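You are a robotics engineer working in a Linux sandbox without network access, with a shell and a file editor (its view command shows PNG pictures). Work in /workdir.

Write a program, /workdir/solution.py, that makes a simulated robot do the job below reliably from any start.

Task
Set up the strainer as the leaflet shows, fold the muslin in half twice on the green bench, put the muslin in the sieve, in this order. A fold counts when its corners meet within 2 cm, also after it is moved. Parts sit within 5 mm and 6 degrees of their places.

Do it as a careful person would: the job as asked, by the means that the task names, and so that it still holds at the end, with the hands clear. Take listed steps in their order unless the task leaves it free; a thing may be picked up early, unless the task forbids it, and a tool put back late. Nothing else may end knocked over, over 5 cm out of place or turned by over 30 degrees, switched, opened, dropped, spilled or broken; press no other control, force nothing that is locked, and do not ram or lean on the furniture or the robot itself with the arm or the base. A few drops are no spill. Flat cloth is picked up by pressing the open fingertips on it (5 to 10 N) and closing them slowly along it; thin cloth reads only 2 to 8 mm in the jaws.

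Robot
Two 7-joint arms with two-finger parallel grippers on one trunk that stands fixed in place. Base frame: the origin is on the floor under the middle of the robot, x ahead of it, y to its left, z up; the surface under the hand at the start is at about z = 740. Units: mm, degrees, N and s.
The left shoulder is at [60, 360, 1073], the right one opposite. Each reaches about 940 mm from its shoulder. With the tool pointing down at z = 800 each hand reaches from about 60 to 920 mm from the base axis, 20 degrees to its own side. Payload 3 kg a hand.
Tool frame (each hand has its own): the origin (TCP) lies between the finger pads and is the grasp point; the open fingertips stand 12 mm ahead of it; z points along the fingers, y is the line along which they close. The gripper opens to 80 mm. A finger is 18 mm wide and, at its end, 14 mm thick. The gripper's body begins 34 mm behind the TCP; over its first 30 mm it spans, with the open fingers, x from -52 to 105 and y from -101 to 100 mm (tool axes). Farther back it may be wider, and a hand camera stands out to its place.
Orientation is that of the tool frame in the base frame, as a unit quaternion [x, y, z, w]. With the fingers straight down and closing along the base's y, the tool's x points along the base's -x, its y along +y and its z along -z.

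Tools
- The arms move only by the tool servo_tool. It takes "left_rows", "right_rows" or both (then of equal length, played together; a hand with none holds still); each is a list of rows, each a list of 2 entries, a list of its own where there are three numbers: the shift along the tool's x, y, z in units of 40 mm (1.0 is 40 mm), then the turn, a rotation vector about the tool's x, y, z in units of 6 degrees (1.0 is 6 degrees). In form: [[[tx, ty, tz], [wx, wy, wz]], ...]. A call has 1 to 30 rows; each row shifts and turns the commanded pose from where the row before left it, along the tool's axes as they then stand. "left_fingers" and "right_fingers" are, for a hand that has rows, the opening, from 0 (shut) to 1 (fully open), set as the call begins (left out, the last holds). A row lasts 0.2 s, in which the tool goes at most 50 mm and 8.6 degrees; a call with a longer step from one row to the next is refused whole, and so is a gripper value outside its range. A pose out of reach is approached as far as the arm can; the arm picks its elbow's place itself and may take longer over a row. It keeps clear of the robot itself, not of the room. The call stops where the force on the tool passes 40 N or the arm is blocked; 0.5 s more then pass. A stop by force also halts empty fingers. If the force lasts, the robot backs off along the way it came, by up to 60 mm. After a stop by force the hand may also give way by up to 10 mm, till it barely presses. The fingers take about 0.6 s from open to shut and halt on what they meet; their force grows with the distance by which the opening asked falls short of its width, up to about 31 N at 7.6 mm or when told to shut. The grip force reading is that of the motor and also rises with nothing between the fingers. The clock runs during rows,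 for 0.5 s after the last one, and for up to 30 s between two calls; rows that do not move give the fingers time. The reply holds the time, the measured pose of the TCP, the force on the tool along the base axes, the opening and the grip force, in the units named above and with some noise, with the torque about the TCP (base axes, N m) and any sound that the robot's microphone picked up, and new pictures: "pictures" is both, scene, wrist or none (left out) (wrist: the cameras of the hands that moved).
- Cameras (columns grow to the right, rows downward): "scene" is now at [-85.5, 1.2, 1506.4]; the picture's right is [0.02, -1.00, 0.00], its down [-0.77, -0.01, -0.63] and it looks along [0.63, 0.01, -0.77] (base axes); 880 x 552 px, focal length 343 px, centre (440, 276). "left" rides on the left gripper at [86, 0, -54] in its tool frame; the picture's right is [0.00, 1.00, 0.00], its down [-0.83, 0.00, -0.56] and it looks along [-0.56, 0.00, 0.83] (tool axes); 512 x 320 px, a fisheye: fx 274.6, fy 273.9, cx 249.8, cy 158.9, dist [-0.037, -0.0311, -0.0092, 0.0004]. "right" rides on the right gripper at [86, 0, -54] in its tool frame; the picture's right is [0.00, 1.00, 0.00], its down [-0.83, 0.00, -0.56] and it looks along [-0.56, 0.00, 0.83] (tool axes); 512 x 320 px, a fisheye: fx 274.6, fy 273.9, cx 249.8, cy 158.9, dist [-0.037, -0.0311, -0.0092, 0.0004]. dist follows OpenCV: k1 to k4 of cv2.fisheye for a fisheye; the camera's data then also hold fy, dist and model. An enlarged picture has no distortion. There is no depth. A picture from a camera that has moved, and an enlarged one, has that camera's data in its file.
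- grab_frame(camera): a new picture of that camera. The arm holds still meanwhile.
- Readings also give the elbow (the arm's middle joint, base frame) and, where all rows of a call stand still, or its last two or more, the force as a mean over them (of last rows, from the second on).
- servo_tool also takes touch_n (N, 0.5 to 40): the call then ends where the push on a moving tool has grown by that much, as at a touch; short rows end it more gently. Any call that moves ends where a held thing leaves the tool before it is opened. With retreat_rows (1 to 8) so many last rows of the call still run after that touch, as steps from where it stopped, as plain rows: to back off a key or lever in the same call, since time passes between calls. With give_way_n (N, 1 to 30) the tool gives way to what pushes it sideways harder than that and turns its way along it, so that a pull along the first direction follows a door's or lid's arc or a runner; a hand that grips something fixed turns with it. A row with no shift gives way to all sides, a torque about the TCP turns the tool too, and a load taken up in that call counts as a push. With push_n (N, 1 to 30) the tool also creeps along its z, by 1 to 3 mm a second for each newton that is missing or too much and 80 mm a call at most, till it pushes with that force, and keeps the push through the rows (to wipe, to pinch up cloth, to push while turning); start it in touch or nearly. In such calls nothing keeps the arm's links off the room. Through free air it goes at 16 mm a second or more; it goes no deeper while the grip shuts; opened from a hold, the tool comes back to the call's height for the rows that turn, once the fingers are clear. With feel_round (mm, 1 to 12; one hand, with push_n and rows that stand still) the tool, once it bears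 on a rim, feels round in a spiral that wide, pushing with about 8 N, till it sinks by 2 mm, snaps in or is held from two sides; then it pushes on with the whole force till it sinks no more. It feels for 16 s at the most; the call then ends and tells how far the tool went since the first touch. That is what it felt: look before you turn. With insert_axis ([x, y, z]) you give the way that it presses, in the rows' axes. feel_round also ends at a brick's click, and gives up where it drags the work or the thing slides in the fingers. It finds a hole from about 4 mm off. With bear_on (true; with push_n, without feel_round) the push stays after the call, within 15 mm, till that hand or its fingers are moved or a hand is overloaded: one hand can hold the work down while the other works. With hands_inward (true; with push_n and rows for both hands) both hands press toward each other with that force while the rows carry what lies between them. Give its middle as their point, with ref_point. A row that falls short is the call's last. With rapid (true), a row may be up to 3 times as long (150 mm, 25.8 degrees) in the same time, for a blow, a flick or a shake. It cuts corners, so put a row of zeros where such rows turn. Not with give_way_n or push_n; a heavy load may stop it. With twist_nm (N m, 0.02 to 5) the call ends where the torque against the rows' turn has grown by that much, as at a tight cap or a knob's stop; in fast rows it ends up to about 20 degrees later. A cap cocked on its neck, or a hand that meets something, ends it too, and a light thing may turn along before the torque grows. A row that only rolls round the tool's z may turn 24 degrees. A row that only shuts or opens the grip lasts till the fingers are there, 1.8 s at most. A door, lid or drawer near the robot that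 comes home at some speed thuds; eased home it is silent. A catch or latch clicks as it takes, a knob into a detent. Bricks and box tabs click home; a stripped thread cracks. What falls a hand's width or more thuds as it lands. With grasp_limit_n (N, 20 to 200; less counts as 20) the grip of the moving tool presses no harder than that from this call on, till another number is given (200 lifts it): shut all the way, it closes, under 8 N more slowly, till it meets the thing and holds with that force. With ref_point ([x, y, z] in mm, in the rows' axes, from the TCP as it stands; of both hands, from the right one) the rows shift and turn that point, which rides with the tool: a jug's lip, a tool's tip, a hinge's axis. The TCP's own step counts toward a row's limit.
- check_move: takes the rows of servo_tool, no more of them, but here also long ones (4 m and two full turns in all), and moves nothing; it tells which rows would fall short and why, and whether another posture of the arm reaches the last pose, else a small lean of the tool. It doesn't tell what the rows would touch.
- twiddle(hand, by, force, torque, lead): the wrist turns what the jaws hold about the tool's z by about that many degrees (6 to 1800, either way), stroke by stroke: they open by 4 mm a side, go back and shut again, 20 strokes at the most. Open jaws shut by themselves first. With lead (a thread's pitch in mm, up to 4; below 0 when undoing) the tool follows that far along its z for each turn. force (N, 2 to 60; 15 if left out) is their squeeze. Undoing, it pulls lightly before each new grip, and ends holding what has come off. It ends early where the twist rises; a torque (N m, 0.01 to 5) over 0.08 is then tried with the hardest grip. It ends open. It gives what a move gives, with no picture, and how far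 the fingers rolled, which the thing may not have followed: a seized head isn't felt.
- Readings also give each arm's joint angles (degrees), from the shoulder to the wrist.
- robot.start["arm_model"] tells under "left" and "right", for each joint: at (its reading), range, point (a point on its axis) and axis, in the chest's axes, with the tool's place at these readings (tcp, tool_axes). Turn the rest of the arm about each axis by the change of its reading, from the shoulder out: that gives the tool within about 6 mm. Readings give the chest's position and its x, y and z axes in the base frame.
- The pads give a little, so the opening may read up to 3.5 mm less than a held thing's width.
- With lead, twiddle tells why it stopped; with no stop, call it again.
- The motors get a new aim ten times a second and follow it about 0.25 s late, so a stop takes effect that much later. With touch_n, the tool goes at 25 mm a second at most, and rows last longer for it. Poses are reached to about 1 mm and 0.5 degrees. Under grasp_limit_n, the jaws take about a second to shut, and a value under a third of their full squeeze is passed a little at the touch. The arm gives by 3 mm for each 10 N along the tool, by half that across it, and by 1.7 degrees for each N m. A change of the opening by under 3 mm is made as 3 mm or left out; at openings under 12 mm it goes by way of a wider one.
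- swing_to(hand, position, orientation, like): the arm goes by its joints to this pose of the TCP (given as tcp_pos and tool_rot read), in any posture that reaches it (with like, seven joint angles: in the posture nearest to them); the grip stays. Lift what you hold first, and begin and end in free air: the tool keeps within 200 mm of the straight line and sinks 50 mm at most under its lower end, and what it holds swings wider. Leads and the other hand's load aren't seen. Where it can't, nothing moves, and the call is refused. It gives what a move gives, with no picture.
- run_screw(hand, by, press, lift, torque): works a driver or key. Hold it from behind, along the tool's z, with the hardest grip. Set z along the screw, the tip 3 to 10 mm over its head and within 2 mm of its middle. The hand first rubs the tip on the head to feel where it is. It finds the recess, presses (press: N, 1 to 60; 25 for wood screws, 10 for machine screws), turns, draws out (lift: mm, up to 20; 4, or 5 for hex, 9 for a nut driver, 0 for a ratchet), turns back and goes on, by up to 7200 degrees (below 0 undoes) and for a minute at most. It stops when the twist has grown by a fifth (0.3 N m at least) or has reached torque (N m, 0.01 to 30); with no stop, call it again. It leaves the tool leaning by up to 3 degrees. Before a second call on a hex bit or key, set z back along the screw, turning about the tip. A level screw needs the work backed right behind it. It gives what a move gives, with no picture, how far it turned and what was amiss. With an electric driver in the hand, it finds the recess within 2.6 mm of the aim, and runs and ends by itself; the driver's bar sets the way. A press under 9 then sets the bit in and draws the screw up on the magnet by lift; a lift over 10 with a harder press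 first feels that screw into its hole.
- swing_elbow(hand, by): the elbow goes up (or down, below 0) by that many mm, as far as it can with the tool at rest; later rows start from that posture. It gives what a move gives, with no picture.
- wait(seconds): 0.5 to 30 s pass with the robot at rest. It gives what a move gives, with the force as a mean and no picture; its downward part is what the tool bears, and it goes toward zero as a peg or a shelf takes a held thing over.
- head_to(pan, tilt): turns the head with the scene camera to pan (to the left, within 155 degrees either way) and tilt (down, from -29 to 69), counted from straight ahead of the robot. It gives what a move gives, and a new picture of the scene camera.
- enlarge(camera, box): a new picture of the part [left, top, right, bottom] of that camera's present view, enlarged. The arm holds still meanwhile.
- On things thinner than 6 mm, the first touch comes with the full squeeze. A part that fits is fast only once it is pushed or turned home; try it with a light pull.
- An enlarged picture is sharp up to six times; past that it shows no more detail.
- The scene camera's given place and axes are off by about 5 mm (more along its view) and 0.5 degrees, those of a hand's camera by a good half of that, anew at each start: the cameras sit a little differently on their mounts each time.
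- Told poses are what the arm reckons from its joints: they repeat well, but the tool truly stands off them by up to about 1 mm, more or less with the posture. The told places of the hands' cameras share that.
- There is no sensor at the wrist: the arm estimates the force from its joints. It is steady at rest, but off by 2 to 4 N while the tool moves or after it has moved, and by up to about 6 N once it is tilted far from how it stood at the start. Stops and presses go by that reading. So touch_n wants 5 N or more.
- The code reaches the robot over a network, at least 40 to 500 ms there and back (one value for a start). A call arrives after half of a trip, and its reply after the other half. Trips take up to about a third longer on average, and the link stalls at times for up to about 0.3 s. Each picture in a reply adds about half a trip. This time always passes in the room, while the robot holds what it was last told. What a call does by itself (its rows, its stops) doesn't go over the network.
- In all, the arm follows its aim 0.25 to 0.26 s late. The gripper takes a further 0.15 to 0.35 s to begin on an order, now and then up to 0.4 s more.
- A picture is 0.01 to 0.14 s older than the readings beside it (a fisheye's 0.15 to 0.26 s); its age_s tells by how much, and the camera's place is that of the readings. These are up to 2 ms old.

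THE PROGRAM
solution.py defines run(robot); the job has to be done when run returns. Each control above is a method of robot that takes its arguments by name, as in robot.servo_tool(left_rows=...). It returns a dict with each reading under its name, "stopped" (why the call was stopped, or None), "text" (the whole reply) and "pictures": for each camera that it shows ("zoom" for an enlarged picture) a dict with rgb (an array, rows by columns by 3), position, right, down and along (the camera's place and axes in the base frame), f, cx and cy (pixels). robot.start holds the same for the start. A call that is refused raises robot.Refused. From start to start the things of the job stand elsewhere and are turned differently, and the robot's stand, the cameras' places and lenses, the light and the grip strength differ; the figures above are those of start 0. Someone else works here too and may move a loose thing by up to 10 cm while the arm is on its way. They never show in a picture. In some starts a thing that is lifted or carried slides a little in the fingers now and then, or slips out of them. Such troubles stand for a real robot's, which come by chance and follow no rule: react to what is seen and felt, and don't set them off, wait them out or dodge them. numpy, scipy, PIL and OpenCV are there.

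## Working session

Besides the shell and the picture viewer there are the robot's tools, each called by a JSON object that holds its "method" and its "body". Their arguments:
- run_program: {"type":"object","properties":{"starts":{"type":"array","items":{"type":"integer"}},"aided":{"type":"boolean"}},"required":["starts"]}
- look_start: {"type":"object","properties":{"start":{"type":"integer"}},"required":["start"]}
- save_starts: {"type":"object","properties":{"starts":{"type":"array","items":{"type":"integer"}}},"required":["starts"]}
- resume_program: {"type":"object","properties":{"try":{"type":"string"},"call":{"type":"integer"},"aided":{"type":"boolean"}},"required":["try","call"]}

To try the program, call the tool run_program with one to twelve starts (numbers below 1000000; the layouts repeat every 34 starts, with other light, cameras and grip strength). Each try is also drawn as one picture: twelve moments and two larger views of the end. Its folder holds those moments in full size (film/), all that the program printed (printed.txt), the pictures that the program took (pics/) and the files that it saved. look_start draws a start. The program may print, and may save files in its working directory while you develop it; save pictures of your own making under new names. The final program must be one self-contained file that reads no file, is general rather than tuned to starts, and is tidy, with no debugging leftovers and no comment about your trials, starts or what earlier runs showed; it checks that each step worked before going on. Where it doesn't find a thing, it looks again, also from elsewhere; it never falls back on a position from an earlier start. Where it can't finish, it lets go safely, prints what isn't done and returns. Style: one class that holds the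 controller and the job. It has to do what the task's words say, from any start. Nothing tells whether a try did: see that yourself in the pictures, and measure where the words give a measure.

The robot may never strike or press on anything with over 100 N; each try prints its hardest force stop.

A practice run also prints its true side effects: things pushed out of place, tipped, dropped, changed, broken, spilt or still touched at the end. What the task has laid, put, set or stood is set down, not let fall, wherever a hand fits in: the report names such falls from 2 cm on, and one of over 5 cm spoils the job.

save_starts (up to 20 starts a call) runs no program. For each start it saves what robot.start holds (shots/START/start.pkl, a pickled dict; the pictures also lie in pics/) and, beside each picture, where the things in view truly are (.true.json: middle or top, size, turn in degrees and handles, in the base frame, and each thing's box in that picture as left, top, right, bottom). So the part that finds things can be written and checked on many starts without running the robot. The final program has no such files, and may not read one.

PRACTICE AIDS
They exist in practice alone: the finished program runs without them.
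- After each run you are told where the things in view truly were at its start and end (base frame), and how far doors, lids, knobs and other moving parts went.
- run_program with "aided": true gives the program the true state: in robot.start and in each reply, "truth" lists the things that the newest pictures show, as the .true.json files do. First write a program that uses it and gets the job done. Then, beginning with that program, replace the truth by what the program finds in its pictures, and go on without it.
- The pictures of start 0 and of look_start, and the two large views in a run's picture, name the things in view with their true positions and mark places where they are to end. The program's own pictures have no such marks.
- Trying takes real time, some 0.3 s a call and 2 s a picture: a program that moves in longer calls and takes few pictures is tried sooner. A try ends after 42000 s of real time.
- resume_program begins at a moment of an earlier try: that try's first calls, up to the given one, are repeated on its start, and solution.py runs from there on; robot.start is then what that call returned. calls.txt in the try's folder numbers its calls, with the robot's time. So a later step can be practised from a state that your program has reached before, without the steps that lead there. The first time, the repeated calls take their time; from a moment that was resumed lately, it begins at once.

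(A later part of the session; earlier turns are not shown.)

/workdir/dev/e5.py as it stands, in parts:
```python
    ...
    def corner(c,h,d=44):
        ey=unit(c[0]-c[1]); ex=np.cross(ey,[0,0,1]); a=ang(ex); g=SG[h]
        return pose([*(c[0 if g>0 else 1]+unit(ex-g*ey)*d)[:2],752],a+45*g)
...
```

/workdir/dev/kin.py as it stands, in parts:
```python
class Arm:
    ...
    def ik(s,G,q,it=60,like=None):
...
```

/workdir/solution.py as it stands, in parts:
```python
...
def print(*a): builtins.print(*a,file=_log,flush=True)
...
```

View /workdir/start0/pics/000_scene.png

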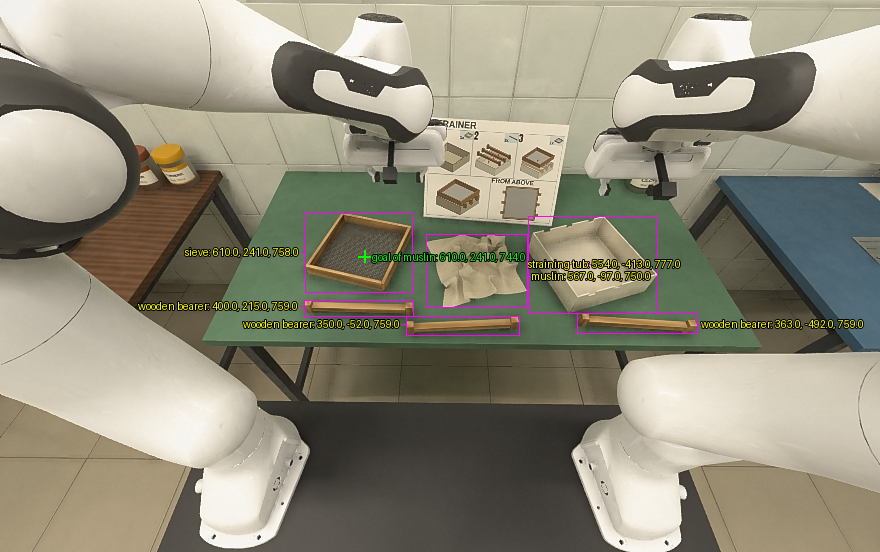

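```bash
cd /workdir && cat dev/kin.py dev/sheet.py; cat shots/0/pics/000_scene.true.json | head -c 3000; ls runs/008_start12 runs/003_start2 runs/008_start12/pics; cat dev/list.py
```

```text
class Arm:
    def __init__(s,m,chest=(0,0,1073)):
        s.at=np.array(m['at']); s.rng=np.array(m['range']); s.pt=np.array(m['point'])+chest; s.ax=np.array(m['axis']); s.ax/=np.linalg.norm(s.ax,axis=1)[:,None]
        s.T0=np.eye(4); s.T0[:3,:3]=np.array(m['tool_axes']).T; s.T0[:3,3]=np.array(m['tcp'])+chest
    def fk(s,q):
        T=np.eye(4); P=[];A=[]
        for i in range(7):
            P.append(T[:3,:3]@s.pt[i]+T[:3,3]); A.append(T[:3,:3]@s.ax[i])
            R=cv2.Rodrigues(s.ax[i]*np.radians(q[i]-s.at[i]))[0]; M=np.eye(4); M[:3,:3]=R; M[:3,3]=s.pt[i]-R@s.pt[i]; T=T@M
        return T@s.T0,np.array(P),np.array(A)
    def ik(s,G,q,it=60,like=None):
        q=np.array(q,float); like=q.copy() if like is None else np.array(like,float)
        for k in range(it):
            T,P,A=s.fk(q); e=np.r_[(G[:3,3]-T[:3,3])/300,Rot.from_matrix(G[:3,:3]@T[:3,:3].T).as_rotvec()]
            if np.linalg.norm(e)<1e-3 and k>8: return q
            J=np.vstack([np.cross(A,T[:3,3]-P).T/300,A.T]); Ji=J.T@np.linalg.inv(J@J.T+1e-3*np.eye(6))
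            m=25; push=np.radians(np.clip(s.rng[:,0]+m-q,0,None)-np.clip(q-s.rng[:,1]+m,0,None)+.1*(like-q))*.5
            d=Ji@e+((np.eye(7)-Ji@J)@push if k<it-15 else 0); d*=min(1,.4/np.abs(d).max()); q=np.clip(q+np.degrees(d),*s.rng.T)
        return None
import cv2,numpy as np,glob,sys,os
# usage: sheet.py run cols width [indices or a-b]
run=sorted(glob.glob(f'/workdir/runs/{sys.argv[1]}*'))[-1]; cols=int(sys.argv[2]); W=int(sys.argv[3])
fs=[f for f in sorted(glob.glob(run+'/pics/*.png'),key=lambda f:(int(os.path.basename(f).split('_')[0]),f)) if not os.path.basename(f).startswith('000')]
if len(sys.argv)>4:
    keep=[]
    for a in sys.argv[4:]:
        if a.isalpha(): fs=[f for f in fs if a in os.path.basename(f)]; continue
        lo,hi=(a.split('-')+[a])[:2]; keep+=range(int(lo),int(hi)+1)
    if keep: fs=[f for f in fs if int(os.path.basename(f).split('_')[0]) in keep]
H=int(W*float(os.environ.get("AR",.627))); ims=[]
for f in fs:
    im=cv2.imread(f); k=min(W/im.shape[1],H/im.shape[0]); im=cv2.resize(im,None,fx=k,fy=k,interpolation=cv2.INTER_AREA)
    o=np.zeros((H,W,3),np.uint8); o[:im.shape[0],:im.shape[1]]=im[:H,:W]; cv2.putText(o,os.path.basename(f)[:-4],(4,16),0,.55,(0,255,255),1); ims.append(o)
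while len(ims)%cols: ims.append(np.zeros_like(ims[0]))
cv2.imwrite('/workdir/view/a.png',np.vstack([np.hstack(ims[i:i+cols]) for i in range(0,len(ims),cols)])); print(run,len(fs))
{"time_s": 0.0, "things": [{"name": "straining tub", "centre": [554.0, -413.0, 777.0], "size": [240.0, 240.0, 75.0], "yaw": 18.0, "tilt": 0, "foot_top_z": [740.0, 815.0], "box": [528, 216, 657, 313]}, {"name": "wooden bearer", "centre": [400.0, 215.0, 759.0], "size": [279.0, 18.0, 38.0], "yaw": -91.0, "tilt": 0, "foot_top_z": [740.0, 778.0], "box": [304, 300, 413, 316]}, {"name": "wooden bearer", "centre": [350.0, -52.0, 759.0], "size": [279.0, 18.0, 38.0], "yaw": -86.0, "tilt": 0, "foot_top_z": [740.0, 778.0], "box": [406, 316, 519, 335]}, {"name": "wooden bearer", "centre": [363.0, -492.0, 759.0], "size": [279.0, 18.0, 38.0], "yaw": 87.0, "tilt": 0, "foot_top_z": [740.0, 778.0], "box": [577, 313, 697, 333]}, {"name": "sieve", "centre": [610.0, 241.0, 758.0], "size": [236.0, 236.0, 36.0], "yaw": -105.0, "tilt": 0, "foot_top_z": [740.0, 776.0], "box": [305, 213, 412, 292]}, {"name": "muslin", "centre": [567.0, -97.0, 750.0], "corners": [[417.0, -2.0, 741.0], [474.0, -237.0, 741.0], [684.0, -194.0, 741.0], [659.0, 52.0, 741.0]], "top_z": 776.0, "own_corners": [[417.0, -2.0, 741.0], [474.0, -237.0, 741.0], [684.0, -194.0, 741.0], [659.0, 52.0, 741.0]], "lies_open": 0.57, "box": [426, 234, 527, 307]}, {"name": "green bench", "top": [670.0, -100.0, 740.0], "size": [1380.0, 700.0], "yaw": -90.0}, {"name": "sieve", "top": [610.0, 241.0, 744.0], "size": [214.0, 214.0], "yaw": -105.0}]}runs/003_start2:
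calls.txt
film
film.png
pics
printed.txt
solution.py
zooms.pkl

runs/008_start12:
calls.txt
film
film.png
log.txt
pics
printed.txt
rec.pkl
solution.py

runs/008_start12/pics:
000_left.json
000_left.png
000_right.json
000_right.png
000_scene.json
000_scene.png
001_scene.json
001_scene.png
002_zoom.json
002_zoom.png
003_zoom.json
003_zoom.png
004_zoom.json
004_zoom.png
008_zoom.json
008_zoom.png
012_zoom.json
012_zoom.png
017_zoom.json
017_zoom.png
023_zoom.json
023_zoom.png
027_left.json
027_left.png
030_left.json
030_left.png
033_zoom.json
033_zoom.png
038_left.json
038_left.png
039_right.json
039_right.png
045_right.json
045_right.png
047_right.json
047_right.png
049_zoom.json
049_zoom.png
051_right.json
051_right.png
054_right.json
054_right.png
import pickle,json,numpy as np,cv2
for s in range(34):
    d=pickle.load(open(f'shots/{s}/start.pkl','rb'))
    t=json.load(open(f'shots/{s}/pics/000_scene.true.json'))
    print('==',s,d['left_tcp_pos'],d['right_tcp_pos'],d['chest position'],d['head pan, tilt'],d['pictures']['scene']['position'],d['pictures']['scene']['f'])
    for th in t['things']:
        th=dict(th); th.pop('box',None); th.pop('own_corners',None)
        print('   ',*[f'{v}' for k,v in th.items()])
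```

```bash
cd /workdir && python3 dev/sheet.py 008 4 440 && python3 - <<'E'
import pickle
r=pickle.load(open('runs/008_start12/rec.pkl','rb'))
print(type(r),len(r))
for x in r[:30]:
    print(type(x), list(x.keys())[:6] if isinstance(x,dict) else [type(y) for y in x])
    break
E
sed -n '/^def run/,$p' runs/008_start12/solution.py
```

```text
/workdir/runs/008_start12 18
<class 'list'> 11
<class 'tuple'> [<class 'str'>, <class 'dict'>, <class 'dict'>]
def run(robot):
    s=B(robot); h='left'; rec=[]
    def keep(tag,p): rec.append((tag,p,{k:v for k,v in s.st.items() if k!='pictures'}))
    sv=s.thing('sieve')[0]; bs=s.thing('wooden bearer'); tub=s.thing('straining tub')[0]
    r=s.move({'right':pose([300,-640,1120],-45),'left':pose([300,640,1120],45)},pictures='scene'); keep('park',r['pictures']['scene'])
    keep('tub',s.zoom(tub['centre'],240)); keep('sieve',s.zoom(sv['centre'],220)); keep('bearer',s.zoom(bs[1]['centre'],160))
    # hand seen square on
    for yaw in (0,-90,-180,90):
        s.move({h:pose([450,100,1130],0,lean=[-15,0])})
        if abs(yaw)>100: s.move({h:pose([450,100,1130],yaw/2,lean=[-15,0])})
        s.move({h:pose([450,100,1130],yaw,lean=[-15,0])}); keep('hand',s.zoom([450,130,1230],300))
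        if abs(yaw)>100: s.move({h:pose([450,100,1130],yaw/2,lean=[-15,0])})
    # sieve
    a=(sv['yaw']+45)%90-45; n=rot([0,0,1],a)@[-1,0,0]; p=np.array(sv['centre'])+n*112.5
    at=lambda z:{h:pose([*p[:2],z],a-90)}
    s.move(at(900),fingers=40); s.move(at(780)); s.move(at(762),touch_n=8,pictures='wrist'); s.show('at sieve',[h])
    s.grip([h],0); s.show('closed',[h]); r=s.move(at(830),step=15,pictures='wrist',hold=3); s.show('lift',[h]); print(s.thing('sieve'),s.st[h+'_ft_torque'])
    keep('held',r['pictures'][h])
    s.upd(robot.wait(seconds=6)); s.zoom(sv['centre'],260); print(s.thing('sieve'))
    s.move(at(775),step=15); s.move(at(760),touch_n=6); s.show('down',[h]); s.grip([h],40); s.move(at(900),pictures='wrist'); print(s.thing('sieve'))
    h='right'; b=bs[2]; a=b['yaw']%180; u=rot([0,0,1],a)@[-1,0,0]; p=np.array(b['centre'])+u*55
    at=lambda z:{h:pose([*p[:2],z],a)}
    s.move(at(900),fingers=40,pictures='wrist'); s.move(at(785)); s.move(at(762),touch_n=8); s.grip([h],0); s.show('closed',[h])
    r=s.move(at(870),step=20,pictures='wrist',hold=3); s.show('lift',[h]); print(s.thing('wooden bearer')[-1]); keep('heldb',r['pictures'][h])
    a=tub['yaw']%180; u=rot([0,0,1],a)@[-1,0,0]; p=np.array(tub['centre'])+u*55
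    s.move(at(870)); r=s.move(at(850),pictures='wrist'); keep('hover',r['pictures'][h]); s.show('hover',[h]); print(s.thing('wooden bearer')[-1],tub)
    s.zoom(tub['centre'],260)
    s.move(at(845));s.show('hover',[h]); s.move(at(810),touch_n=6,pictures='wrist'); s.show('down',[h]); s.grip([h],34); s.move(at(950),pictures='wrist'); print(s.thing('wooden bearer')[-1],s.thing('straining tub'))
    pickle.dump(rec,open('rec.pkl','wb'))
```

View /workdir/view/a.png

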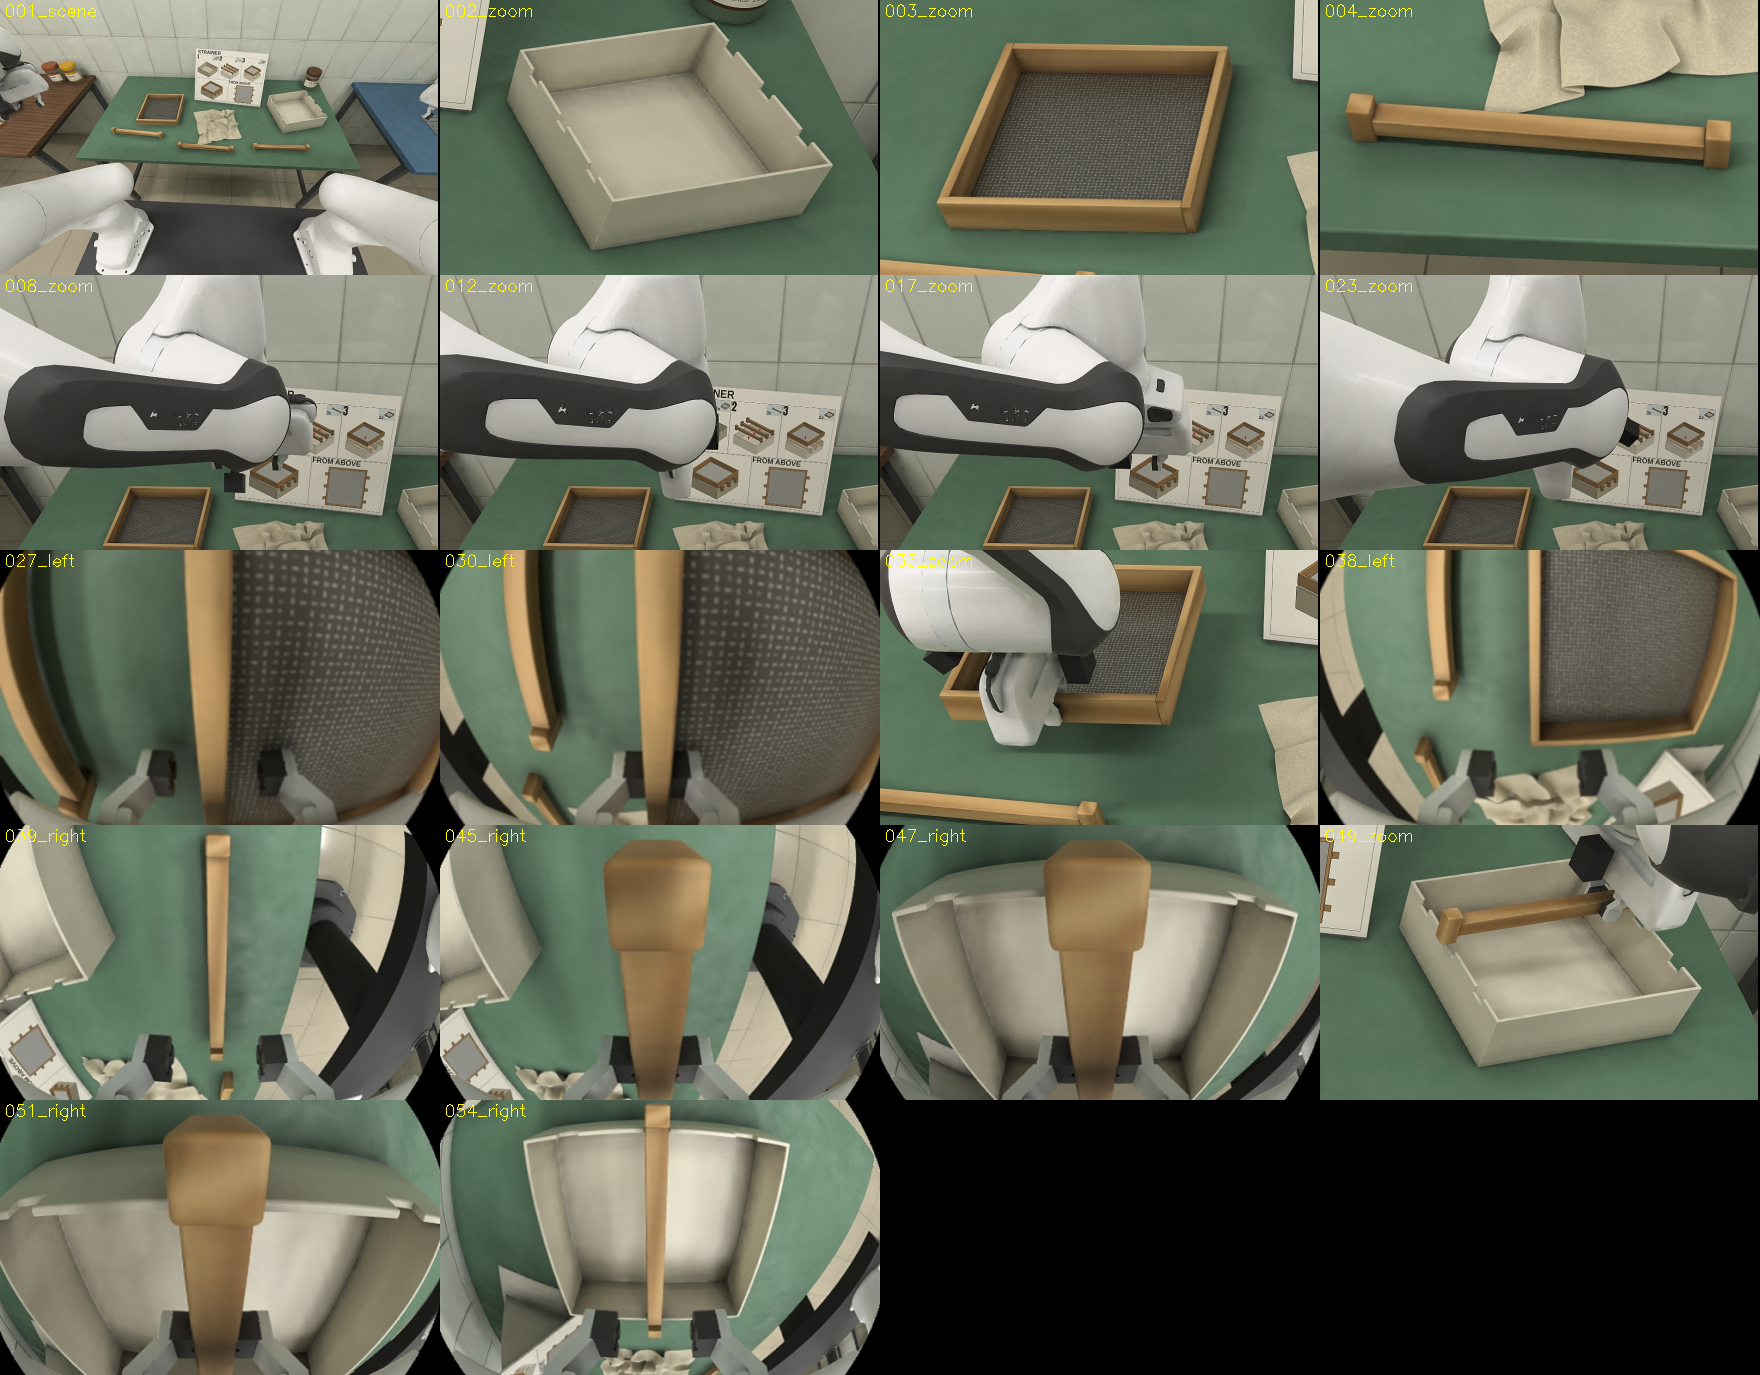

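```bash
cd /workdir && cat > dev/t3.py <<'E'
import pickle,json,numpy as np,cv2
def d(a): return np.array([np.cos(np.radians(a)),np.sin(np.radians(a))])
S={'l':np.array([60,360]),'r':np.array([60,-360])}
for s in range(34):
    T=json.load(open(f'shots/{s}/pics/000_scene.true.json'))['things']
    g=lambda n:[t for t in T if t['name']==n and 'centre' in t]
    tub=g('straining tub')[0]; c=np.array(tub['centre'][:2]); a=tub['yaw']
    rb=max(min(np.linalg.norm(c+d(a+90)*75*k+d(a)*55*e-S['r']) for e in(1,-1)) for k in(-1,0,1))
    rs=min(np.linalg.norm(c+d(a+90)*112*k-S['r']) for k in (1,-1))
    sv=g('sieve')[0]; cs=np.array(sv['centre'][:2])
    r=[min(np.linalg.norm(cs+d(sv['yaw']+90*k)*112-S[h]) for k in range(4)) for h in 'lr']
    E=[t for t in T if t['name']=='green bench'][0]['top'][0]-360
    print(s,'E',int(E),'tub',c.astype(int),int(a)%180,int(rb),int(rs),'sv',cs.astype(int),np.int32(r),'b',*[f"{int(b['centre'][0])},{int(b['centre'][1])},{int(b['yaw'])%180}" for b in g('wooden bearer')],'m',np.int32(g('muslin')[0]['centre'][:2]))
E
python3 dev/t3.py
```

```text
0 E 310 tub [ 554 -413] 18 485 462 sv [610 241] [450 717] b 400,215,89 350,-52,94 363,-492,87 m [567 -97]
1 E 410 tub [ 766 -485] 108 761 620 sv [691 249] [555 764] b 467,252,89 476,-67,92 515,-384,90 m [ 678 -109]
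2 E 310 tub [ 615 -385] 161 531 534 sv [636 266] [475 771] b 444,285,95 385,-25,87 391,-322,88 m [579 -69]
3 E 360 tub [ 687 -312] 0 585 630 sv [609 371] [437 830] b 439,432,92 394,100,89 468,-277,63 m [617  53]
4 E 360 tub [ 641 -323] 72 636 479 sv [644 362] [499 816] b 436,335,97 413,22,82 433,-307,92 m [664   8]
5 E 310 tub [ 642 -455] 74 660 478 sv [583 252] [422 707] b 400,319,88 382,-30,87 427,-324,101 m [567 -47]
6 E 310 tub [ 636 -352] 82 645 465 sv [568 367] [396 795] b 385,365,94 385,-21,84 432,-399,93 m [550  25]
7 E 360 tub [ 584 -418] 122 559 444 sv [603 350] [431 807] b 442,334,86 443,-79,93 623,-195,0 m [617   3]
8 E 260 tub [ 562 -429] 161 474 497 sv [558 233] [434 673] b 338,210,95 321,-109,102 312,-434,92 m [ 572 -100]
9 E 360 tub [ 756 -397] 119 736 604 sv [667 384] [497 874] b 452,373,110 436,-8,84 499,-254,88 m [635 -10]
10 E 410 tub [ 751 -448] 117 732 607 sv [687 338] [518 852] b 489,422,81 438,-5,89 517,-384,81 m [667   3]
11 E 360 tub [ 671 -499] 38 656 544 sv [612 246] [451 729] b 420,245,88 439,-148,95 391,-390,89 m [617 -97]
12 E 360 tub [ 716 -398] 105 715 551 sv [716 393] [544 918] b 519,478,86 440,101,87 458,-279,91 m [617  53]
13 E 360 tub [ 679 -366] 81 688 508 sv [671 310] [504 806] b 538,134,0 407,-35,94 478,-306,80 m [617 -47]
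14 E 410 tub [ 700 -488] 85 723 541 sv [663 217] [509 756] b 461,245,90 452,-111,83 495,-473,92 m [667 -97]
15 E 260 tub [ 671 -527] 7 617 599 sv [625 290] [493 750] b 359,232,73 317,-89,95 412,-539,56 m [ 517 -147]
16 E 310 tub [ 567 -339] 127 545 420 sv [674 382] [520 853] b 409,399,109 365,7,82 351,-391,89 m [567   3]
17 E 410 tub [ 714 -378] 173 611 653 sv [693 363] [542 850] b 467,350,77 484,15,92 539,-359,97 m [667 -47]
18 E 310 tub [ 586 -374] 108 583 422 sv [597 409] [453 826] b 333,-21,90 391,-56,91 363,-387,97 m [567 -47]
19 E 310 tub [ 581 -318] 30 513 485 sv [628 408] [458 869] b 409,352,99 377,52,93 348,-301,92 m [567  53]
20 E 460 tub [ 715 -581] 73 766 579 sv [778 217] [646 812] b 539,190,107 543,-153,90 518,-460,87 m [ 717 -147]
21 E 460 tub [ 790 -482] 89 808 629 sv [679 256] [525 764] b 487,302,90 514,-133,105 558,-467,102 m [717 -97]
22 E 310 tub [ 737 -374] 97 746 566 sv [567 302] [405 752] b 375,400,87 389,16,91 397,-392,75 m [585 -29]
23 E 310 tub [ 598 -321] 47 557 470 sv [644 392] [486 850] b 439,260,95 363,-4,82 392,-303,95 m [567   3]
24 E 410 tub [ 708 -406] 94 719 538 sv [668 233] [535 744] b 479,229,89 479,-110,89 490,-412,78 m [667 -97]
25 E 260 tub [ 542 -351] 166 456 465 sv [570 354] [402 795] b 310,322,91 316,-5,81 329,-376,97 m [530 -12]
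26 E 410 tub [ 731 -450] 94 742 567 sv [684 188] [537 753] b 499,218,95 479,-177,86 503,-528,114 m [667 -97]
27 E 310 tub [ 618 -315] 95 636 447 sv [589 417] [421 848] b 360,401,100 375,72,87 448,-366,91 m [567   3]
28 E 360 tub [ 748 -579] 35 753 636 sv [618 165] [492 680] b 394,197,86 400,-101,100 416,-430,91 m [ 617 -147]
29 E 410 tub [ 773 -513] 0 696 714 sv [682 213] [535 757] b 481,220,89 482,-76,98 512,-470,112 m [667 -97]
30 E 410 tub [ 750 -444] 67 755 588 sv [736 373] [566 909] b 490,389,94 486,-57,84 535,-425,95 m [667 -47]
31 E 410 tub [ 678 -408] 85 696 507 sv [730 262] [565 837] b 539,244,107 456,-1,93 491,-351,78 m [667 -47]
32 E 360 tub [ 589 -337] 25 515 497 sv [744 307] [575 872] b 483,405,86 437,-20,90 395,-244,93 m [617   3]
33 E 460 tub [ 746 -444] 26 692 637 sv [864 338] [696 971] b 594,197,94 533,-61,90 551,-419,93 m [717 -47]
```

```bash
mkdir -p /workdir/src && cd /workdir && cat > src/10_head.py <<'E'
"""Set up the strainer, fold the muslin in half twice and lay it in the sieve.

Lengths are in mm and angles in degrees; poses are 4 x 4 matrices in the base frame.
"""
from itertools import product

import cv2
import numpy as np
from scipy.ndimage import map_coordinates, uniform_filter1d
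from scipy.spatial.transform import Rotation

HANDS = ("left", "right")
SIDE = {"left": 1, "right": -1}
BENCH = 740.0
UP = np.array([0.0, 0.0, 1.0])
TIP = 12.0                       # from the TCP to the fingertips
STILL = [[0, 0, 0], [0, 0, 0]]

# Colours, and their tints (log R/G, log B/G) counted from the tint of the bench.
GREEN, CREAM, WOOD, OTHER, UNSEEN = range(5)
TINTS = np.float32([[0, 0], [0.30, 0.06], [0.27, 0.2], [0.47, -0.17], [-0.3, 0.5]])
TINT_COLOURS = np.uint8([GREEN, CREAM, CREAM, WOOD, OTHER])

NOTCHES = (-75.0, 0.0, 75.0)
RIM = 75.0                       # height of the tub
BAR = 18.0                       # width and height of a bearer's bar
NOTCH_FLOOR = 65.0
SIEVE_WALL = 112.5               # from the sieve's middle to the middle of a wall
MESH = 4.0                       # from the sieve's foot to its mesh


# ---------------------------------------------------------------- geometry

def unit(vector):
    vector = np.asarray(vector, float)
    return vector / np.maximum(np.linalg.norm(vector, axis=-1, keepdims=True), 1e-9)


def heading(angle):
    return np.array([np.cos(np.radians(angle)), np.sin(np.radians(angle)), 0.0])


def bearing(vector):
    return np.degrees(np.arctan2(vector[1], vector[0]))


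def wrap(angle, period=360):
    return (angle + period / 2) % period - period / 2


def level(point, z=BENCH):
    return np.array([point[0], point[1], z], float)


def span(a, b):
    """Distance between two points as seen from above."""
    return float(np.hypot(a[0] - b[0], a[1] - b[1]))


def turn(vector):
    return Rotation.from_rotvec(vector, degrees=True).as_matrix()


def turn_vector(matrix):
    return Rotation.from_matrix(matrix[:3, :3]).as_rotvec(degrees=True)


def frame(position, axes=np.eye(3)):
    pose = np.eye(4)
    pose[:3, :3], pose[:3, 3] = axes, position
    return pose


def shifted(pose, by):
    return frame(pose[:3, 3] + by, pose[:3, :3])


def at_height(pose, z):
    return frame(level(pose[:3, 3], z), pose[:3, :3])


def place(pose, points):
    return np.asarray(points, float) @ pose[:3, :3].T + pose[:3, 3]


def relative(base, pose):
    return np.linalg.inv(base) @ pose


def between(a, b, share):
    axes = a[:3, :3] @ turn(turn_vector(relative(a, b)) * share)
    return frame(a[:3, 3] + (b[:3, 3] - a[:3, 3]) * share, axes)


def tool_pose(position, yaw=0.0, lean=(0, 0, 0)):
    """Fingers down, camera behind the heading yaw, wrist tipped toward lean by its length."""
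    return frame(position, turn(np.cross(UP, lean)) @ turn(UP * yaw) @ np.diag([-1.0, 1, -1]))


def tool_yaw(pose):
    return bearing(np.cross(pose[:3, 1], UP) - pose[:3, 0])


def shoulder(hand):
    return np.array([60.0, 360.0 * SIDE[hand], 1073.0])


def first_hits(origin, rays, boxes):
    """Distance along each ray to each box, infinite where it misses."""
    with np.errstate(divide="ignore", invalid="ignore"):
        ends = (boxes - origin) / rays[:, None, None]
    enter, leave = ends.min(2).max(2), ends.max(2).min(2)
    return np.where((enter < leave) & (enter > 0), enter, np.inf)


# ---------------------------------------------------------------- shapes of the parts

def solid(colour, boxes):
    """A union of boxes (x0, x1, y0, y1, z0, z1), with points along its convex edges."""
    boxes = np.sort(np.reshape(np.array(boxes, float), (-1, 3, 2))).transpose(0, 2, 1)
    edges = []
    for box, axis, i, j in product(boxes, range(3), (0, 1), (0, 1)):
        u, v = (axis + 1) % 3, (axis + 2) % 3
        count = max(2, int(np.ptp(box[:, axis]) / 7))
        for share in (np.arange(count) + 0.5) / count:
            point = box[0] + share * (box[1] - box[0])
            point[u], point[v] = box[i, u], box[j, v]
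            edges.append((point, np.eye(3)[u] * (2 * i - 1), np.eye(3)[v] * (2 * j - 1)))
    edges = np.array(edges)
    for a, b in ((1, 1), (1, -1), (-1, 1)):
        probe = (edges[:, 0] + 0.2 * (a * edges[:, 1] + b * edges[:, 2]))[:, None]
        edges = edges[~((probe >= boxes[:, 0]) & (probe <= boxes[:, 1])).all(2).any(1)]
    return {"colour": colour, "boxes": boxes, "edges": edges}


def tub_shape(half=120.0, wall=4.0, notch=21.0):
    cuts = [-half] + [y + s * notch / 2 for y in NOTCHES for s in (-1, 1)] + [half]
    boxes = [(-half, half, -half, half, 0, wall)]
    for s in (-1, 1):
        across = (s * (half - wall), s * half)
        boxes += [(-half, half, *across, 0, RIM), (*across, -half, half, 0, NOTCH_FLOOR)]
        boxes += [(*across, a, b, NOTCH_FLOOR, RIM) for a, b in zip(cuts[::2], cuts[1::2])]
    return solid(CREAM, boxes)


def bearer_shape(half=139.5, block=20.0):
    bar = (-BAR / 2, BAR / 2)
    blocks = [(s * (half - BAR), s * half, *bar, BAR / 2, BAR / 2 + block) for s in (-1, 1)]
    return solid(WOOD, [(-half, half, *bar, *bar)] + blocks)


def sieve_shape(half=118.0, wall=11.0, height=36.0):
    boxes = []
    for s in (-1, 1):
        across = (s * (half - wall), s * half)
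        boxes += [(-half, half, *across, 0, height), (*across, -half, half, 0, height)]
    return solid(WOOD, boxes)


# The origin lies in the middle of the foot; that of a bearer in the middle of its bar.
TUB, BEARER, SIEVE = tub_shape(), bearer_shape(), sieve_shape()

# How far a pose may be off (shift, turn): resting flat, free, and the cameras on their mounts.
FLAT = np.array([30, 30, 0.05, 0.01, 0.01, 10.0])
FREE = np.array([30, 30, 15, 6, 6, 10.0])
MOUNT = {"scene": np.array([5, 5, 9, 0.5, 0.5, 0.5]),
         "left": np.array([3, 3, 5, 0.3, 0.3, 0.3]),
         "right": np.array([3, 3, 5, 0.3, 0.3, 0.3])}


def part(shape, pose, freedom=FLAT):
    return {"shape": shape, "pose": pose, "freedom": freedom, "match": 0.0}


# ---------------------------------------------------------------- pictures

def camera_pose(view):
    return view["told"] @ frame(view["mount"][:3], turn(view["mount"][3:]))


def project(view, points):
    """Pixel columns and rows of base-frame points; -1 for those out of sight."""
    x, y, z = np.moveaxis(place(np.linalg.inv(camera_pose(view)), points), -1, 0)
    radius = np.hypot(x, y) + 1e-9
    angle = np.arctan2(radius, z)
    if view.get("dist") is None:
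        scale, seen = 1 / np.maximum(z, 1e-3), z > 0
    else:
        scale = angle * np.polyval([*view["dist"][::-1], 1], angle ** 2) / radius
        seen = angle < 0.95
    return (np.where(seen, view["cx"] + view["f"] * scale * x, -1),
            np.where(seen, view["cy"] + view.get("fy", view["f"]) * scale * y, -1))


def colours_at(view, points):
    column, row = project(view, points)
    return map_coordinates(view["colours"], [row, column], order=0, cval=UNSEEN)


def rgb_at(view, points):
    column, row = project(view, points)
    return cv2.remap(view["smooth"], np.float32(column), np.float32(row), cv2.INTER_LINEAR)


def ground_grid(low, high, cell, z=BENCH):
    """Points of a level rectangle: the first index runs along x, the second along y."""
    x, y = np.mgrid[low[0]:high[0]:cell, low[1]:high[1]:cell]
    return np.dstack([x, y, np.full(x.shape, z)])


def cast(view, points, things):
    """Distance from the camera to the first of the things toward each point, and its colour."""
    eye = camera_pose(view)[:3, 3]
    rays = unit(points - eye)
    depth, colour = np.full(len(rays), np.inf), np.full(len(rays), GREEN)
    for thing in things:
        pose = thing["pose"]
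        hits = first_hits(place(np.linalg.inv(pose), eye), rays @ pose[:3, :3],
                          thing["shape"]["boxes"]).min(1)
        colour[hits < depth] = thing["shape"]["colour"]
        depth = np.minimum(depth, hits)
    return depth, colour


def outline(view, thing, things):
    """Points where the thing should stand out from another colour, normals, size of a pixel."""
    pose, shape = thing["pose"], thing["shape"]
    points = place(pose, shape["edges"][:, 0])
    a, b = (shape["edges"][:, i] @ pose[:3, :3].T for i in (1, 2))
    sight = points - camera_pose(view)[:3, 3]
    normals = unit(np.cross(np.cross(a, b), sight))
    normals *= np.sign((normals * (a + b)).sum(1))[:, None]
    keep = ((a * sight).sum(1) * (b * sight).sum(1) < 0) & (colours_at(view, points) != UNSEEN)
    points, normals, distance = points[keep], normals[keep], np.linalg.norm(sight[keep], axis=1)
    pixel = distance / view["f"]
    depth, behind = cast(view, points + 2.5 * pixel[:, None] * normals, things + view["hand"])
    keep = (depth > distance) & (behind != shape["colour"]) & (behind != OTHER)
    return points[keep], normals[keep], pixel[keep]


def find_edges(view, colour, points, normals, reach):
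    """How far along each normal the colour ends, and where it does end within the reach."""
    steps = np.linspace(-1.25, 1.25, 41)
    probes = points[:, None] + normals[:, None] * (reach[:, None] * steps)[..., None]
    colours = colours_at(view, probes)
    inside = (colours == colour) * 1.0 - ((colours != colour) & (colours != UNSEEN))
    total = np.cumsum(inside, 1)
    change = (2 * total[:, 4:-4] - total[:, :-8] - total[:, 8:]) / 8
    best = np.argmax(change - 0.2 * np.abs(steps[4:-4]), 1)
    slope = (np.diff(rgb_at(view, probes), axis=1) ** 2).sum(2) ** 1.5 + 1e-6
    slope *= np.abs(np.arange(40) - 4 - best[:, None]) <= 7
    offset = slope @ (steps[1:] + steps[:-1]) / 2 / slope.sum(1) * reach
    return offset, change.max(1) > 0.7


def fit(views, movers, others=(), reaches=(16, 10, 6, 3, 3), calibrate=False):
    """Move the parts, and if asked the cameras, till their outlines agree with the views.

    Each part's match becomes the share of its outline that was seen in place.
    """
    mounts = {view["camera"]: view["mount"] for view in views} if calibrate else {}
    slack = np.concatenate([m["freedom"] for m in movers] + [MOUNT[name] for name in mounts])
    moved = np.concatenate([np.zeros(6 * len(movers)), *mounts.values()])
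    for reach in reaches:
        rows, offsets, noises = [np.zeros((0, len(slack)))], [[]], [[]]
        for index, thing in enumerate(movers):
            matched = [np.zeros(4)]
            for view in views:
                points, normals, pixel = outline(view, thing, [*movers, *others])
                if not len(points):
                    continue
                offset, found = find_edges(view, thing["shape"]["colour"], points, normals,
                                           np.maximum(reach, 4 * pixel))
                matched.append(found & (np.abs(offset) < np.maximum(2, 1.5 * pixel)))
                row = np.zeros((len(points), len(slack) // 6, 6))
                lever = np.radians(np.cross(points - thing["pose"][:3, 3], normals))
                row[:, index] = np.hstack([normals, lever])
                if calibrate:
                    eye = camera_pose(view)
                    lever = np.radians(np.cross(points - eye[:3, 3], normals))
                    column = len(movers) + list(mounts).index(view["camera"])
                    row[:, column] = -np.hstack([normals @ eye[:3, :3], lever @ eye[:3, :3]])
                rows.append(row.reshape(len(points), -1)[found])
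                offsets.append(offset[found])
                noises.append(np.hypot(0.4, 0.5 * pixel[found]))
            thing["match"] = np.concatenate(matched).mean()
        rows, offsets, noises = np.vstack(rows), np.concatenate(offsets), np.concatenate(noises)
        step = np.zeros(len(slack))
        for scale in (reach, reach / 2, reach / 4, reach / 6, reach / 6):
            misfit = (offsets - rows @ step) / np.maximum(scale, 1.5 * noises)
            weighted = rows.T / (1 + misfit ** 2) / (3 * noises) ** 2
            step = np.linalg.solve(weighted @ rows + np.diag(slack ** -2.0),
                                   weighted @ offsets - moved / slack ** 2)
        moved += step
        steps = step.reshape(-1, 6)
        for thing, change in zip(movers, steps):
            pose = thing["pose"]
            thing["pose"] = frame(pose[:3, 3] + change[:3], turn(change[3:]) @ pose[:3, :3])
        for mount, change in zip(mounts.values(), steps[len(movers):]):
            mount += change


def likely_poses(view, shape, z, area, known, count):
    """The level poses at height z at which the part's footprint is best filled by its colour."""
    cell = 4.0
    grid = ground_grid(*area, cell, z)
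    bottom, top = shape["boxes"][0, 0, 2], np.median(shape["boxes"][:, 1, 2])
    if shape is BEARER:
        top = BAR / 2
    mask = np.ones(grid.shape[:2], bool)
    for height in (bottom + 8, top - 4):
        mask &= colours_at(view, grid + UP * height) == shape["colour"]
        mask[mask] = cast(view, grid[mask] + UP * height, known)[1] != shape["colour"]
    patch = ground_grid((-200, -200), (201, 201), cell, 0)[..., None, :]
    yaws = np.arange(0, 180 if shape is BEARER else 90, 3)
    scores = []
    for yaw in yaws:
        local = (patch @ turn(UP * yaw))[..., :2]
        gap = np.maximum(shape["boxes"][:, 0, :2] - local, local - shape["boxes"][:, 1, :2])
        gap = gap.max(-1).min(-1)
        core, band = gap <= 0, (gap > 8) & (gap < 22)
        scores.append(cv2.filter2D(np.float32(mask), -1, core / core.sum() - 0.7 * band / band.sum(),
                                   borderType=cv2.BORDER_CONSTANT))
    best, which = np.max(scores, 0), np.argmax(scores, 0)
    poses = []
    while len(poses) < count and best.max() > 0.3:
        spot = np.unravel_index(best.argmax(), best.shape)
        poses.append(frame(grid[spot], turn(UP * yaws[which[spot]])))
        local = np.abs(place(np.linalg.inv(poses[-1]), grid)[..., :2])
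        best[(local < 1.5 * shape["boxes"][:, 1, :2].max(0) + 8).all(2)] = 0
    return poses
E
cat > dev/t4.py <<'E'
import pickle,json,time,sys
exec(open('src/10_head.py').read())
np.set_printoptions(precision=2,suppress=True,linewidth=200)
def mkview(cam,p,mount=None):
    v=dict(p); v['camera']=cam; v['mount']=np.zeros(6) if mount is None else mount
    v['told']=frame(p['position'],np.array([p['right'],p['down'],p['along']]).T); v['hand']=[]
    v['smooth']=cv2.GaussianBlur(np.float32(p['rgb']),(0,0),.7); L=np.log(v['smooth']+4); t=L[...,::2]-L[...,1:2]
    g=(t.sum(2)<-.35)&(t[...,0]<-.1)&(t[...,1]<-.05); t-=np.median(t[g],0)
    v['colours']=TINT_COLOURS[np.linalg.norm(t[...,None,:]-TINTS,axis=-1).argmin(-1)]; return v
if __name__=='__main__':
  for s in range(34):
    t0=time.time()
    p=pickle.load(open(f'shots/{s}/start.pkl','rb'))['pictures']['scene']; v=mkview('scene',p)
    if s==0: print({k:x for k,x in p.items() if k!='rgb'})
    T=json.load(open(f'shots/{s}/pics/000_scene.true.json'))['things']; b=[t for t in T if t['name']=='green bench'][0]['top']
    area=((b[0]-360,b[1]-700),(b[0]+360,b[1]+700)); known=[]; o=[]
    for name,shape,z,n in (('straining tub',TUB,740,1),('sieve',SIEVE,740,1),('wooden bearer',BEARER,749,3)):
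        c=[part(shape,P) for P in likely_poses(v,shape,z,area,known,n+2)]
        for x in c: fit([v],[x],known)
        c.sort(key=lambda x:-x['match']); known+=c[:n]
        for x in c[:n+1]:
            t=min((t for t in T if t['name']==name and 'centre' in t),key=lambda t:span(t['centre'],x['pose'][:3,3]))
            o.append(f"{span(t['centre'],x['pose'][:3,3]):.0f}/{wrap(bearing(x['pose'][:3,0])-t['yaw'],90):.0f}:{x['match']:.2f}")
        o.append('|')
    print(s,*o,round(time.time()-t0,1))
E
python3 dev/t4.py
```

```text
{'position': array([ -85.5,    1.2, 1506.4]), 'right': array([ 0.02, -1.  ,  0.  ]), 'down': array([-0.77, -0.01, -0.63]), 'along': array([ 0.63,  0.01, -0.77]), 'f': 342.6, 'cx': 440.0, 'cy': 276.0, 'age_s': 0.063}
0 19/0:0.97 371/-34:0.43 | 20/1:0.88 | 23/-0:0.85 24/0:0.83 23/-0:0.81 132/-15:0.20 | 1.7
1 5/1:0.89 421/-19:0.48 | 9/0:0.84 | 2/1:0.82 5/1:0.82 12/1:0.81 99/11:0.31 | 1.3
2 11/0:0.89 364/22:0.54 | 11/1:0.93 | 11/-0:0.82 15/0:0.82 8/-0:0.79 161/-0:0.32 | 1.3
3 6/-0:0.91 380/-5:0.50 | 3/1:0.85 251/-2:0.26 | 7/-0:0.85 4/-1:0.82 2/-0:0.82 159/-1:0.28 | 1.3
4 7/-0:0.74 361/28:0.48 | 3/-0:0.87 | 9/0:0.83 11/1:0.82 14/1:0.80 128/1:0.40 | 1.3
5 10/0:0.96 443/16:0.47 | 8/1:0.88 222/2:0.25 | 11/0:0.83 14/0:0.82 14/-0:0.80 101/3:0.53 | 1.8
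6 19/-1:0.92 377/15:0.37 | 16/0:0.85 241/0:0.28 | 10/0:0.84 8/0:0.83 13/-0:0.82 128/0:0.39 | 1.7
7 11/0:0.90 511/-33:0.50 | 10/1:0.89 443/-0:0.33 | 23/-1:0.85 15/0:0.84 16/-1:0.81 138/-1:0.32 | 1.3
8 3/-0:0.92 363/23:0.50 | 4/-0:0.89 229/0:0.27 | 5/0:0.83 4/0:0.83 7/-0:0.81 155/-18:0.28 | 1.7
9 25/1:0.58 372/-31:0.54 | 14/1:0.87 | 10/-1:0.86 11/-1:0.82 14/0:0.82 138/-0:0.36 | 1.5
10 12/0:0.89 369/-34:0.49 | 16/1:0.90 | 12/0:0.84 8/0:0.83 4/1:0.81 143/2:0.39 | 1.4
11 5/0:0.88 441/-40:0.40 | 11/-0:0.83 | 10/-1:0.86 6/-0:0.83 16/-0:0.82 58/-19:0.28 | 1.6
12 15/0:0.89 367/-22:0.54 | 12/1:0.87 | 16/1:0.82 20/0:0.81 19/1:0.81 136/1:0.39 | 1.2
13 7/-1:0.73 332/20:0.27 | 6/-0:0.83 322/17:0.38 | 8/-0:0.94 7/-0:0.82 3/-1:0.82 143/-0:0.34 | 1.2
14 14/0:0.87 395/21:0.29 | 9/1:0.54 | 8/-0:0.83 6/-0:0.82 9/0:0.77 132/-1:0.33 | 1.2
15 9/-1:0.74 348/-11:0.45 | 5/-1:0.92 | 10/-1:0.82 5/-0:0.82 13/-0:0.72 144/6:0.39 | 1.2
16 17/1:0.89 419/-33:0.38 | 17/-0:0.93 | 15/0:0.82 12/-0:0.81 13/1:0.80 146/4:0.32 | 1.7
17 2/-0:0.89 429/4:0.47 | 7/-0:0.86 | 9/0:0.84 11/-0:0.81 14/-1:0.64 159/7:0.34 | 1.5
18 17/-0:0.70 428/-19:0.48 | 8/1:0.77 | 13/1:0.80 15/0:0.77 23/1:0.72 25/-19:0.25 | 1.6
19 7/0:0.97 503/-26:0.50 | 6/1:0.84 | 12/0:0.82 12/0:0.82 12/0:0.81 163/-14:0.22 | 1.5
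20 12/-0:0.97 367/-1:0.42 | 8/-1:0.93 | 1/-1:0.83 2/-0:0.83 5/0:0.80 162/-25:0.26 | 1.5
21 21/0:0.88 404/1:0.43 | 14/0:0.73 213/1:0.25 | 25/0:0.82 23/1:0.81 21/1:0.81 156/2:0.32 | 1.4
22 20/0:0.88 431/7:0.51 | 16/1:0.94 250/-10:0.21 | 9/-0:0.84 10/-0:0.83 9/1:0.78 122/1:0.36 | 1.4
23 5/-0:0.97 397/-45:0.45 | 6/0:0.80 | 8/0:0.84 7/0:0.84 9/0:0.80 106/14:0.29 | 1.3
24 6/-0:0.83 338/-2:0.35 | 4/-0:0.81 222/1:0.28 | 13/1:0.83 12/-0:0.82 12/-0:0.81 134/19:0.31 | 1.5
25 15/0:0.92 376/29:0.56 | 13/1:0.94 | 17/-0:0.82 17/-0:0.75 19/0:0.73 168/14:0.24 | 1.4
26 8/0:0.74 421/-14:0.56 | 9/-1:0.84 217/-0:0.29 | 15/-0:0.85 13/-0:0.82 12/-0:0.73 141/-21:0.29 | 1.5
27 9/0:0.87 357/-4:0.39 | 4/0:0.95 241/1:0.29 | 8/0:0.82 8/-0:0.81 9/1:0.81 129/1:0.38 | 1.6
28 11/0:0.96 353/-40:0.43 | 5/1:0.64 272/4:0.27 | 3/0:0.82 14/-0:0.80 3/0:0.78 146/0:0.34 | 1.5
29 2/0:0.74 396/-2:0.45 | 4/-0:0.92 265/4:0.25 | 5/1:0.82 3/-0:0.82 8/-0:0.78 174/-2:0.29 | 1.5
30 6/-0:0.83 448/18:0.50 | 16/0:0.76 | 13/-0:0.82 11/-0:0.82 20/-0:0.81 154/0:0.34 | 1.3
31 9/0:0.97 417/4:0.45 | 11/1:0.85 274/8:0.23 | 12/0:0.83 13/0:0.82 15/0:0.82 157/-1:0.31 | 1.3
32 7/0:0.98 352/-33:0.47 | 9/1:0.86 | 2/-0:0.85 4/-0:0.82 1/-0:0.81 57/-15:0.24 | 1.3
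33 5/0:0.74 575/-27:0.46 | 5/0:0.91 | 4/-0:0.83 4/-0:0.83 4/-1:0.82 121/0:0.39 | 1.3
```

```bash
cd /workdir && python3 - <<'E'
import re
s=open('src/10_head.py').read()
s=s.replace("from scipy.ndimage import map_coordinates, uniform_filter1d","from scipy import ndimage").replace("return map_coordinates(","return ndimage.map_coordinates(")
s=s.replace('''def solid(colour, boxes):
    """A union of boxes (x0, x1, y0, y1, z0, z1), with points along its convex edges."""
    boxes = np.sort(np.reshape(np.array(boxes, float), (-1, 3, 2))).transpose(0, 2, 1)
    edges = []
''','''def corners_of(boxes):
    """Boxes given as (x0, x1, y0, y1, z0, z1), as pairs of a low and a high corner."""
    return np.sort(np.reshape(np.array(boxes, float), (-1, 3, 2))).transpose(0, 2, 1)


def solid(colour, boxes, lining=()):
    """A union of boxes with points along its convex edges; a pale lining only hides things."""
    tones = np.array([colour] * len(boxes) + [CREAM] * len(lining))
    boxes = corners_of(boxes)
    edges = []
''')
s=s.replace('''    return {"colour": colour, "boxes": boxes, "edges": edges}''','''    return {"colour": colour, "boxes": np.vstack([boxes, corners_of(lining)]), "tones": tones,
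            "edges": edges}''')
s=s.replace('''    return solid(WOOD, boxes)
''','''    return solid(WOOD, boxes, [(wall - half, half - wall, wall - half, half - wall, 0, MESH)])


def hand_shape(opening):
    """What the fingers hide from their own camera."""
    boxes = []
    for s in (-1, 1):
        boxes += [(-12, 12, s * (opening / 2 - 1), s * (opening / 2 + 22), -40, TIP + 3),
                  (-18, 18, s * (opening / 2 + 5), s * (opening / 2 + 60), -60, -5)]
    return {"boxes": corners_of(boxes), "tones": np.full(len(boxes), OTHER)}
''')
s=s.replace('''                          thing["shape"]["boxes"]).min(1)
        colour[hits < depth] = thing["shape"]["colour"]
        depth = np.minimum(depth, hits)''','''                          thing["shape"]["boxes"])
        colour = np.where(hits.min(1) < depth, thing["shape"]["tones"][hits.argmin(1)], colour)
        depth = np.minimum(depth, hits.min(1))''')
s=s.replace("reaches=(16, 10, 6, 3, 3), calibrate=False):","reaches=(16, 10, 6, 3, 3), cameras=()):")
s=s.replace("Move the parts, and if asked the cameras, till","Move the parts, and the cameras named, till")
s=s.replace('''for view in views} if calibrate else {}''','''for view in views if view["camera"] in cameras}''')
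s=s.replace('''                lever = np.radians(np.cross(points - thing["pose"][:3, 3], normals))
                row[:, index] = np.hstack([normals, lever])
                if calibrate:
                    eye = camera_pose(view)
                    lever = np.radians(np.cross(points - eye[:3, 3], normals))
                    column = len(movers) + list(mounts).index(view["camera"])
                    row[:, column] = -np.hstack([normals @ eye[:3, :3], lever @ eye[:3, :3]])
''','''                row[:, index] = leverage(thing["pose"], points, normals)
                if view["camera"] in mounts:
                    column = len(movers) + list(mounts).index(view["camera"])
                    row[:, column] = -leverage(camera_pose(view), points, normals)
''')
s=s.replace('''            pose = thing["pose"]
            thing["pose"] = frame(pose[:3, 3] + change[:3], turn(change[3:]) @ pose[:3, :3])
''','''            thing["pose"] = thing["pose"] @ frame(change[:3], turn(change[3:]))
''')
s=s.replace('''def fit(views,''','''def leverage(pose, points, normals):
    """How far the points go along their normals as the pose shifts and turns in its own axes."""
    moments = np.radians(np.cross(points - pose[:3, 3], normals))
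    return np.hstack([normals @ pose[:3, :3], moments @ pose[:3, :3]])


def fit(views,''')
s=s.replace('''    bottom, top = shape["boxes"][0, 0, 2], np.median(shape["boxes"][:, 1, 2])
    if shape is BEARER:
        top = BAR / 2
''','''    boxes = shape["boxes"][shape["tones"] == shape["colour"]]
    bottom, top = boxes[:, 0, 2].min(), BAR / 2 if shape is BEARER else boxes[:, 1, 2].max()
''')
s=s.replace('''        gap = np.maximum(shape["boxes"][:, 0, :2] - local, local - shape["boxes"][:, 1, :2])
        gap = gap.max(-1).min(-1)
''','''        gap = np.maximum(boxes[:, 0, :2] - local, local - boxes[:, 1, :2]).max(-1).min(-1)
''').replace('1.5 * shape["boxes"][:, 1, :2].max(0)','1.5 * boxes[:, 1, :2].max(0)')
open('src/10_head.py','w').write(s)
E
cat > dev/t5.py <<'E'
import pickle,numpy as np,cv2
from scipy.spatial.transform import Rotation as Rot
exec(open('src/10_head.py').read()); exec(open('dev/kin.py').read())
d=pickle.load(open('shots/0/start.pkl','rb')); print(d['pictures']['scene']['right'],d['pictures']['left'].keys())
A=Arm(d['arm_model']['right']); print(A.rng)
for z in (757,825,870,920,980,1030):
    o=[]
    for lean in (0,5,10,20,30):
        q=np.array(d['right_joint angles']); best=0
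        for r in range(500,950,4):
            q2=A.ik(tool_pose([60+r,-360,z],0,[-lean,0,0]),q,it=100)
            if q2 is None: break
            q=q2; best=r
        o.append(best)
    print(z,o)
E
python3 dev/t5.py
```

```text
[ 0.0152 -0.9999  0.    ] dict_keys(['position', 'right', 'down', 'along', 'f', 'cx', 'cy', 'fy', 'dist', 'model', 'age_s', 'rgb'])
[[-164.  164.]
 [ -99.   99.]
 [-164.  164.]
 [   6.  174.]
 [-164.  164.]
 [ -33.  179.]
 [-209.  119.]]
757 [796, 812, 828, 856, 876]
825 [804, 820, 836, 868, 888]
870 [804, 824, 840, 872, 896]
920 [804, 820, 840, 872, 896]
980 [796, 816, 832, 868, 896]
1030 [788, 808, 824, 860, 892]
```

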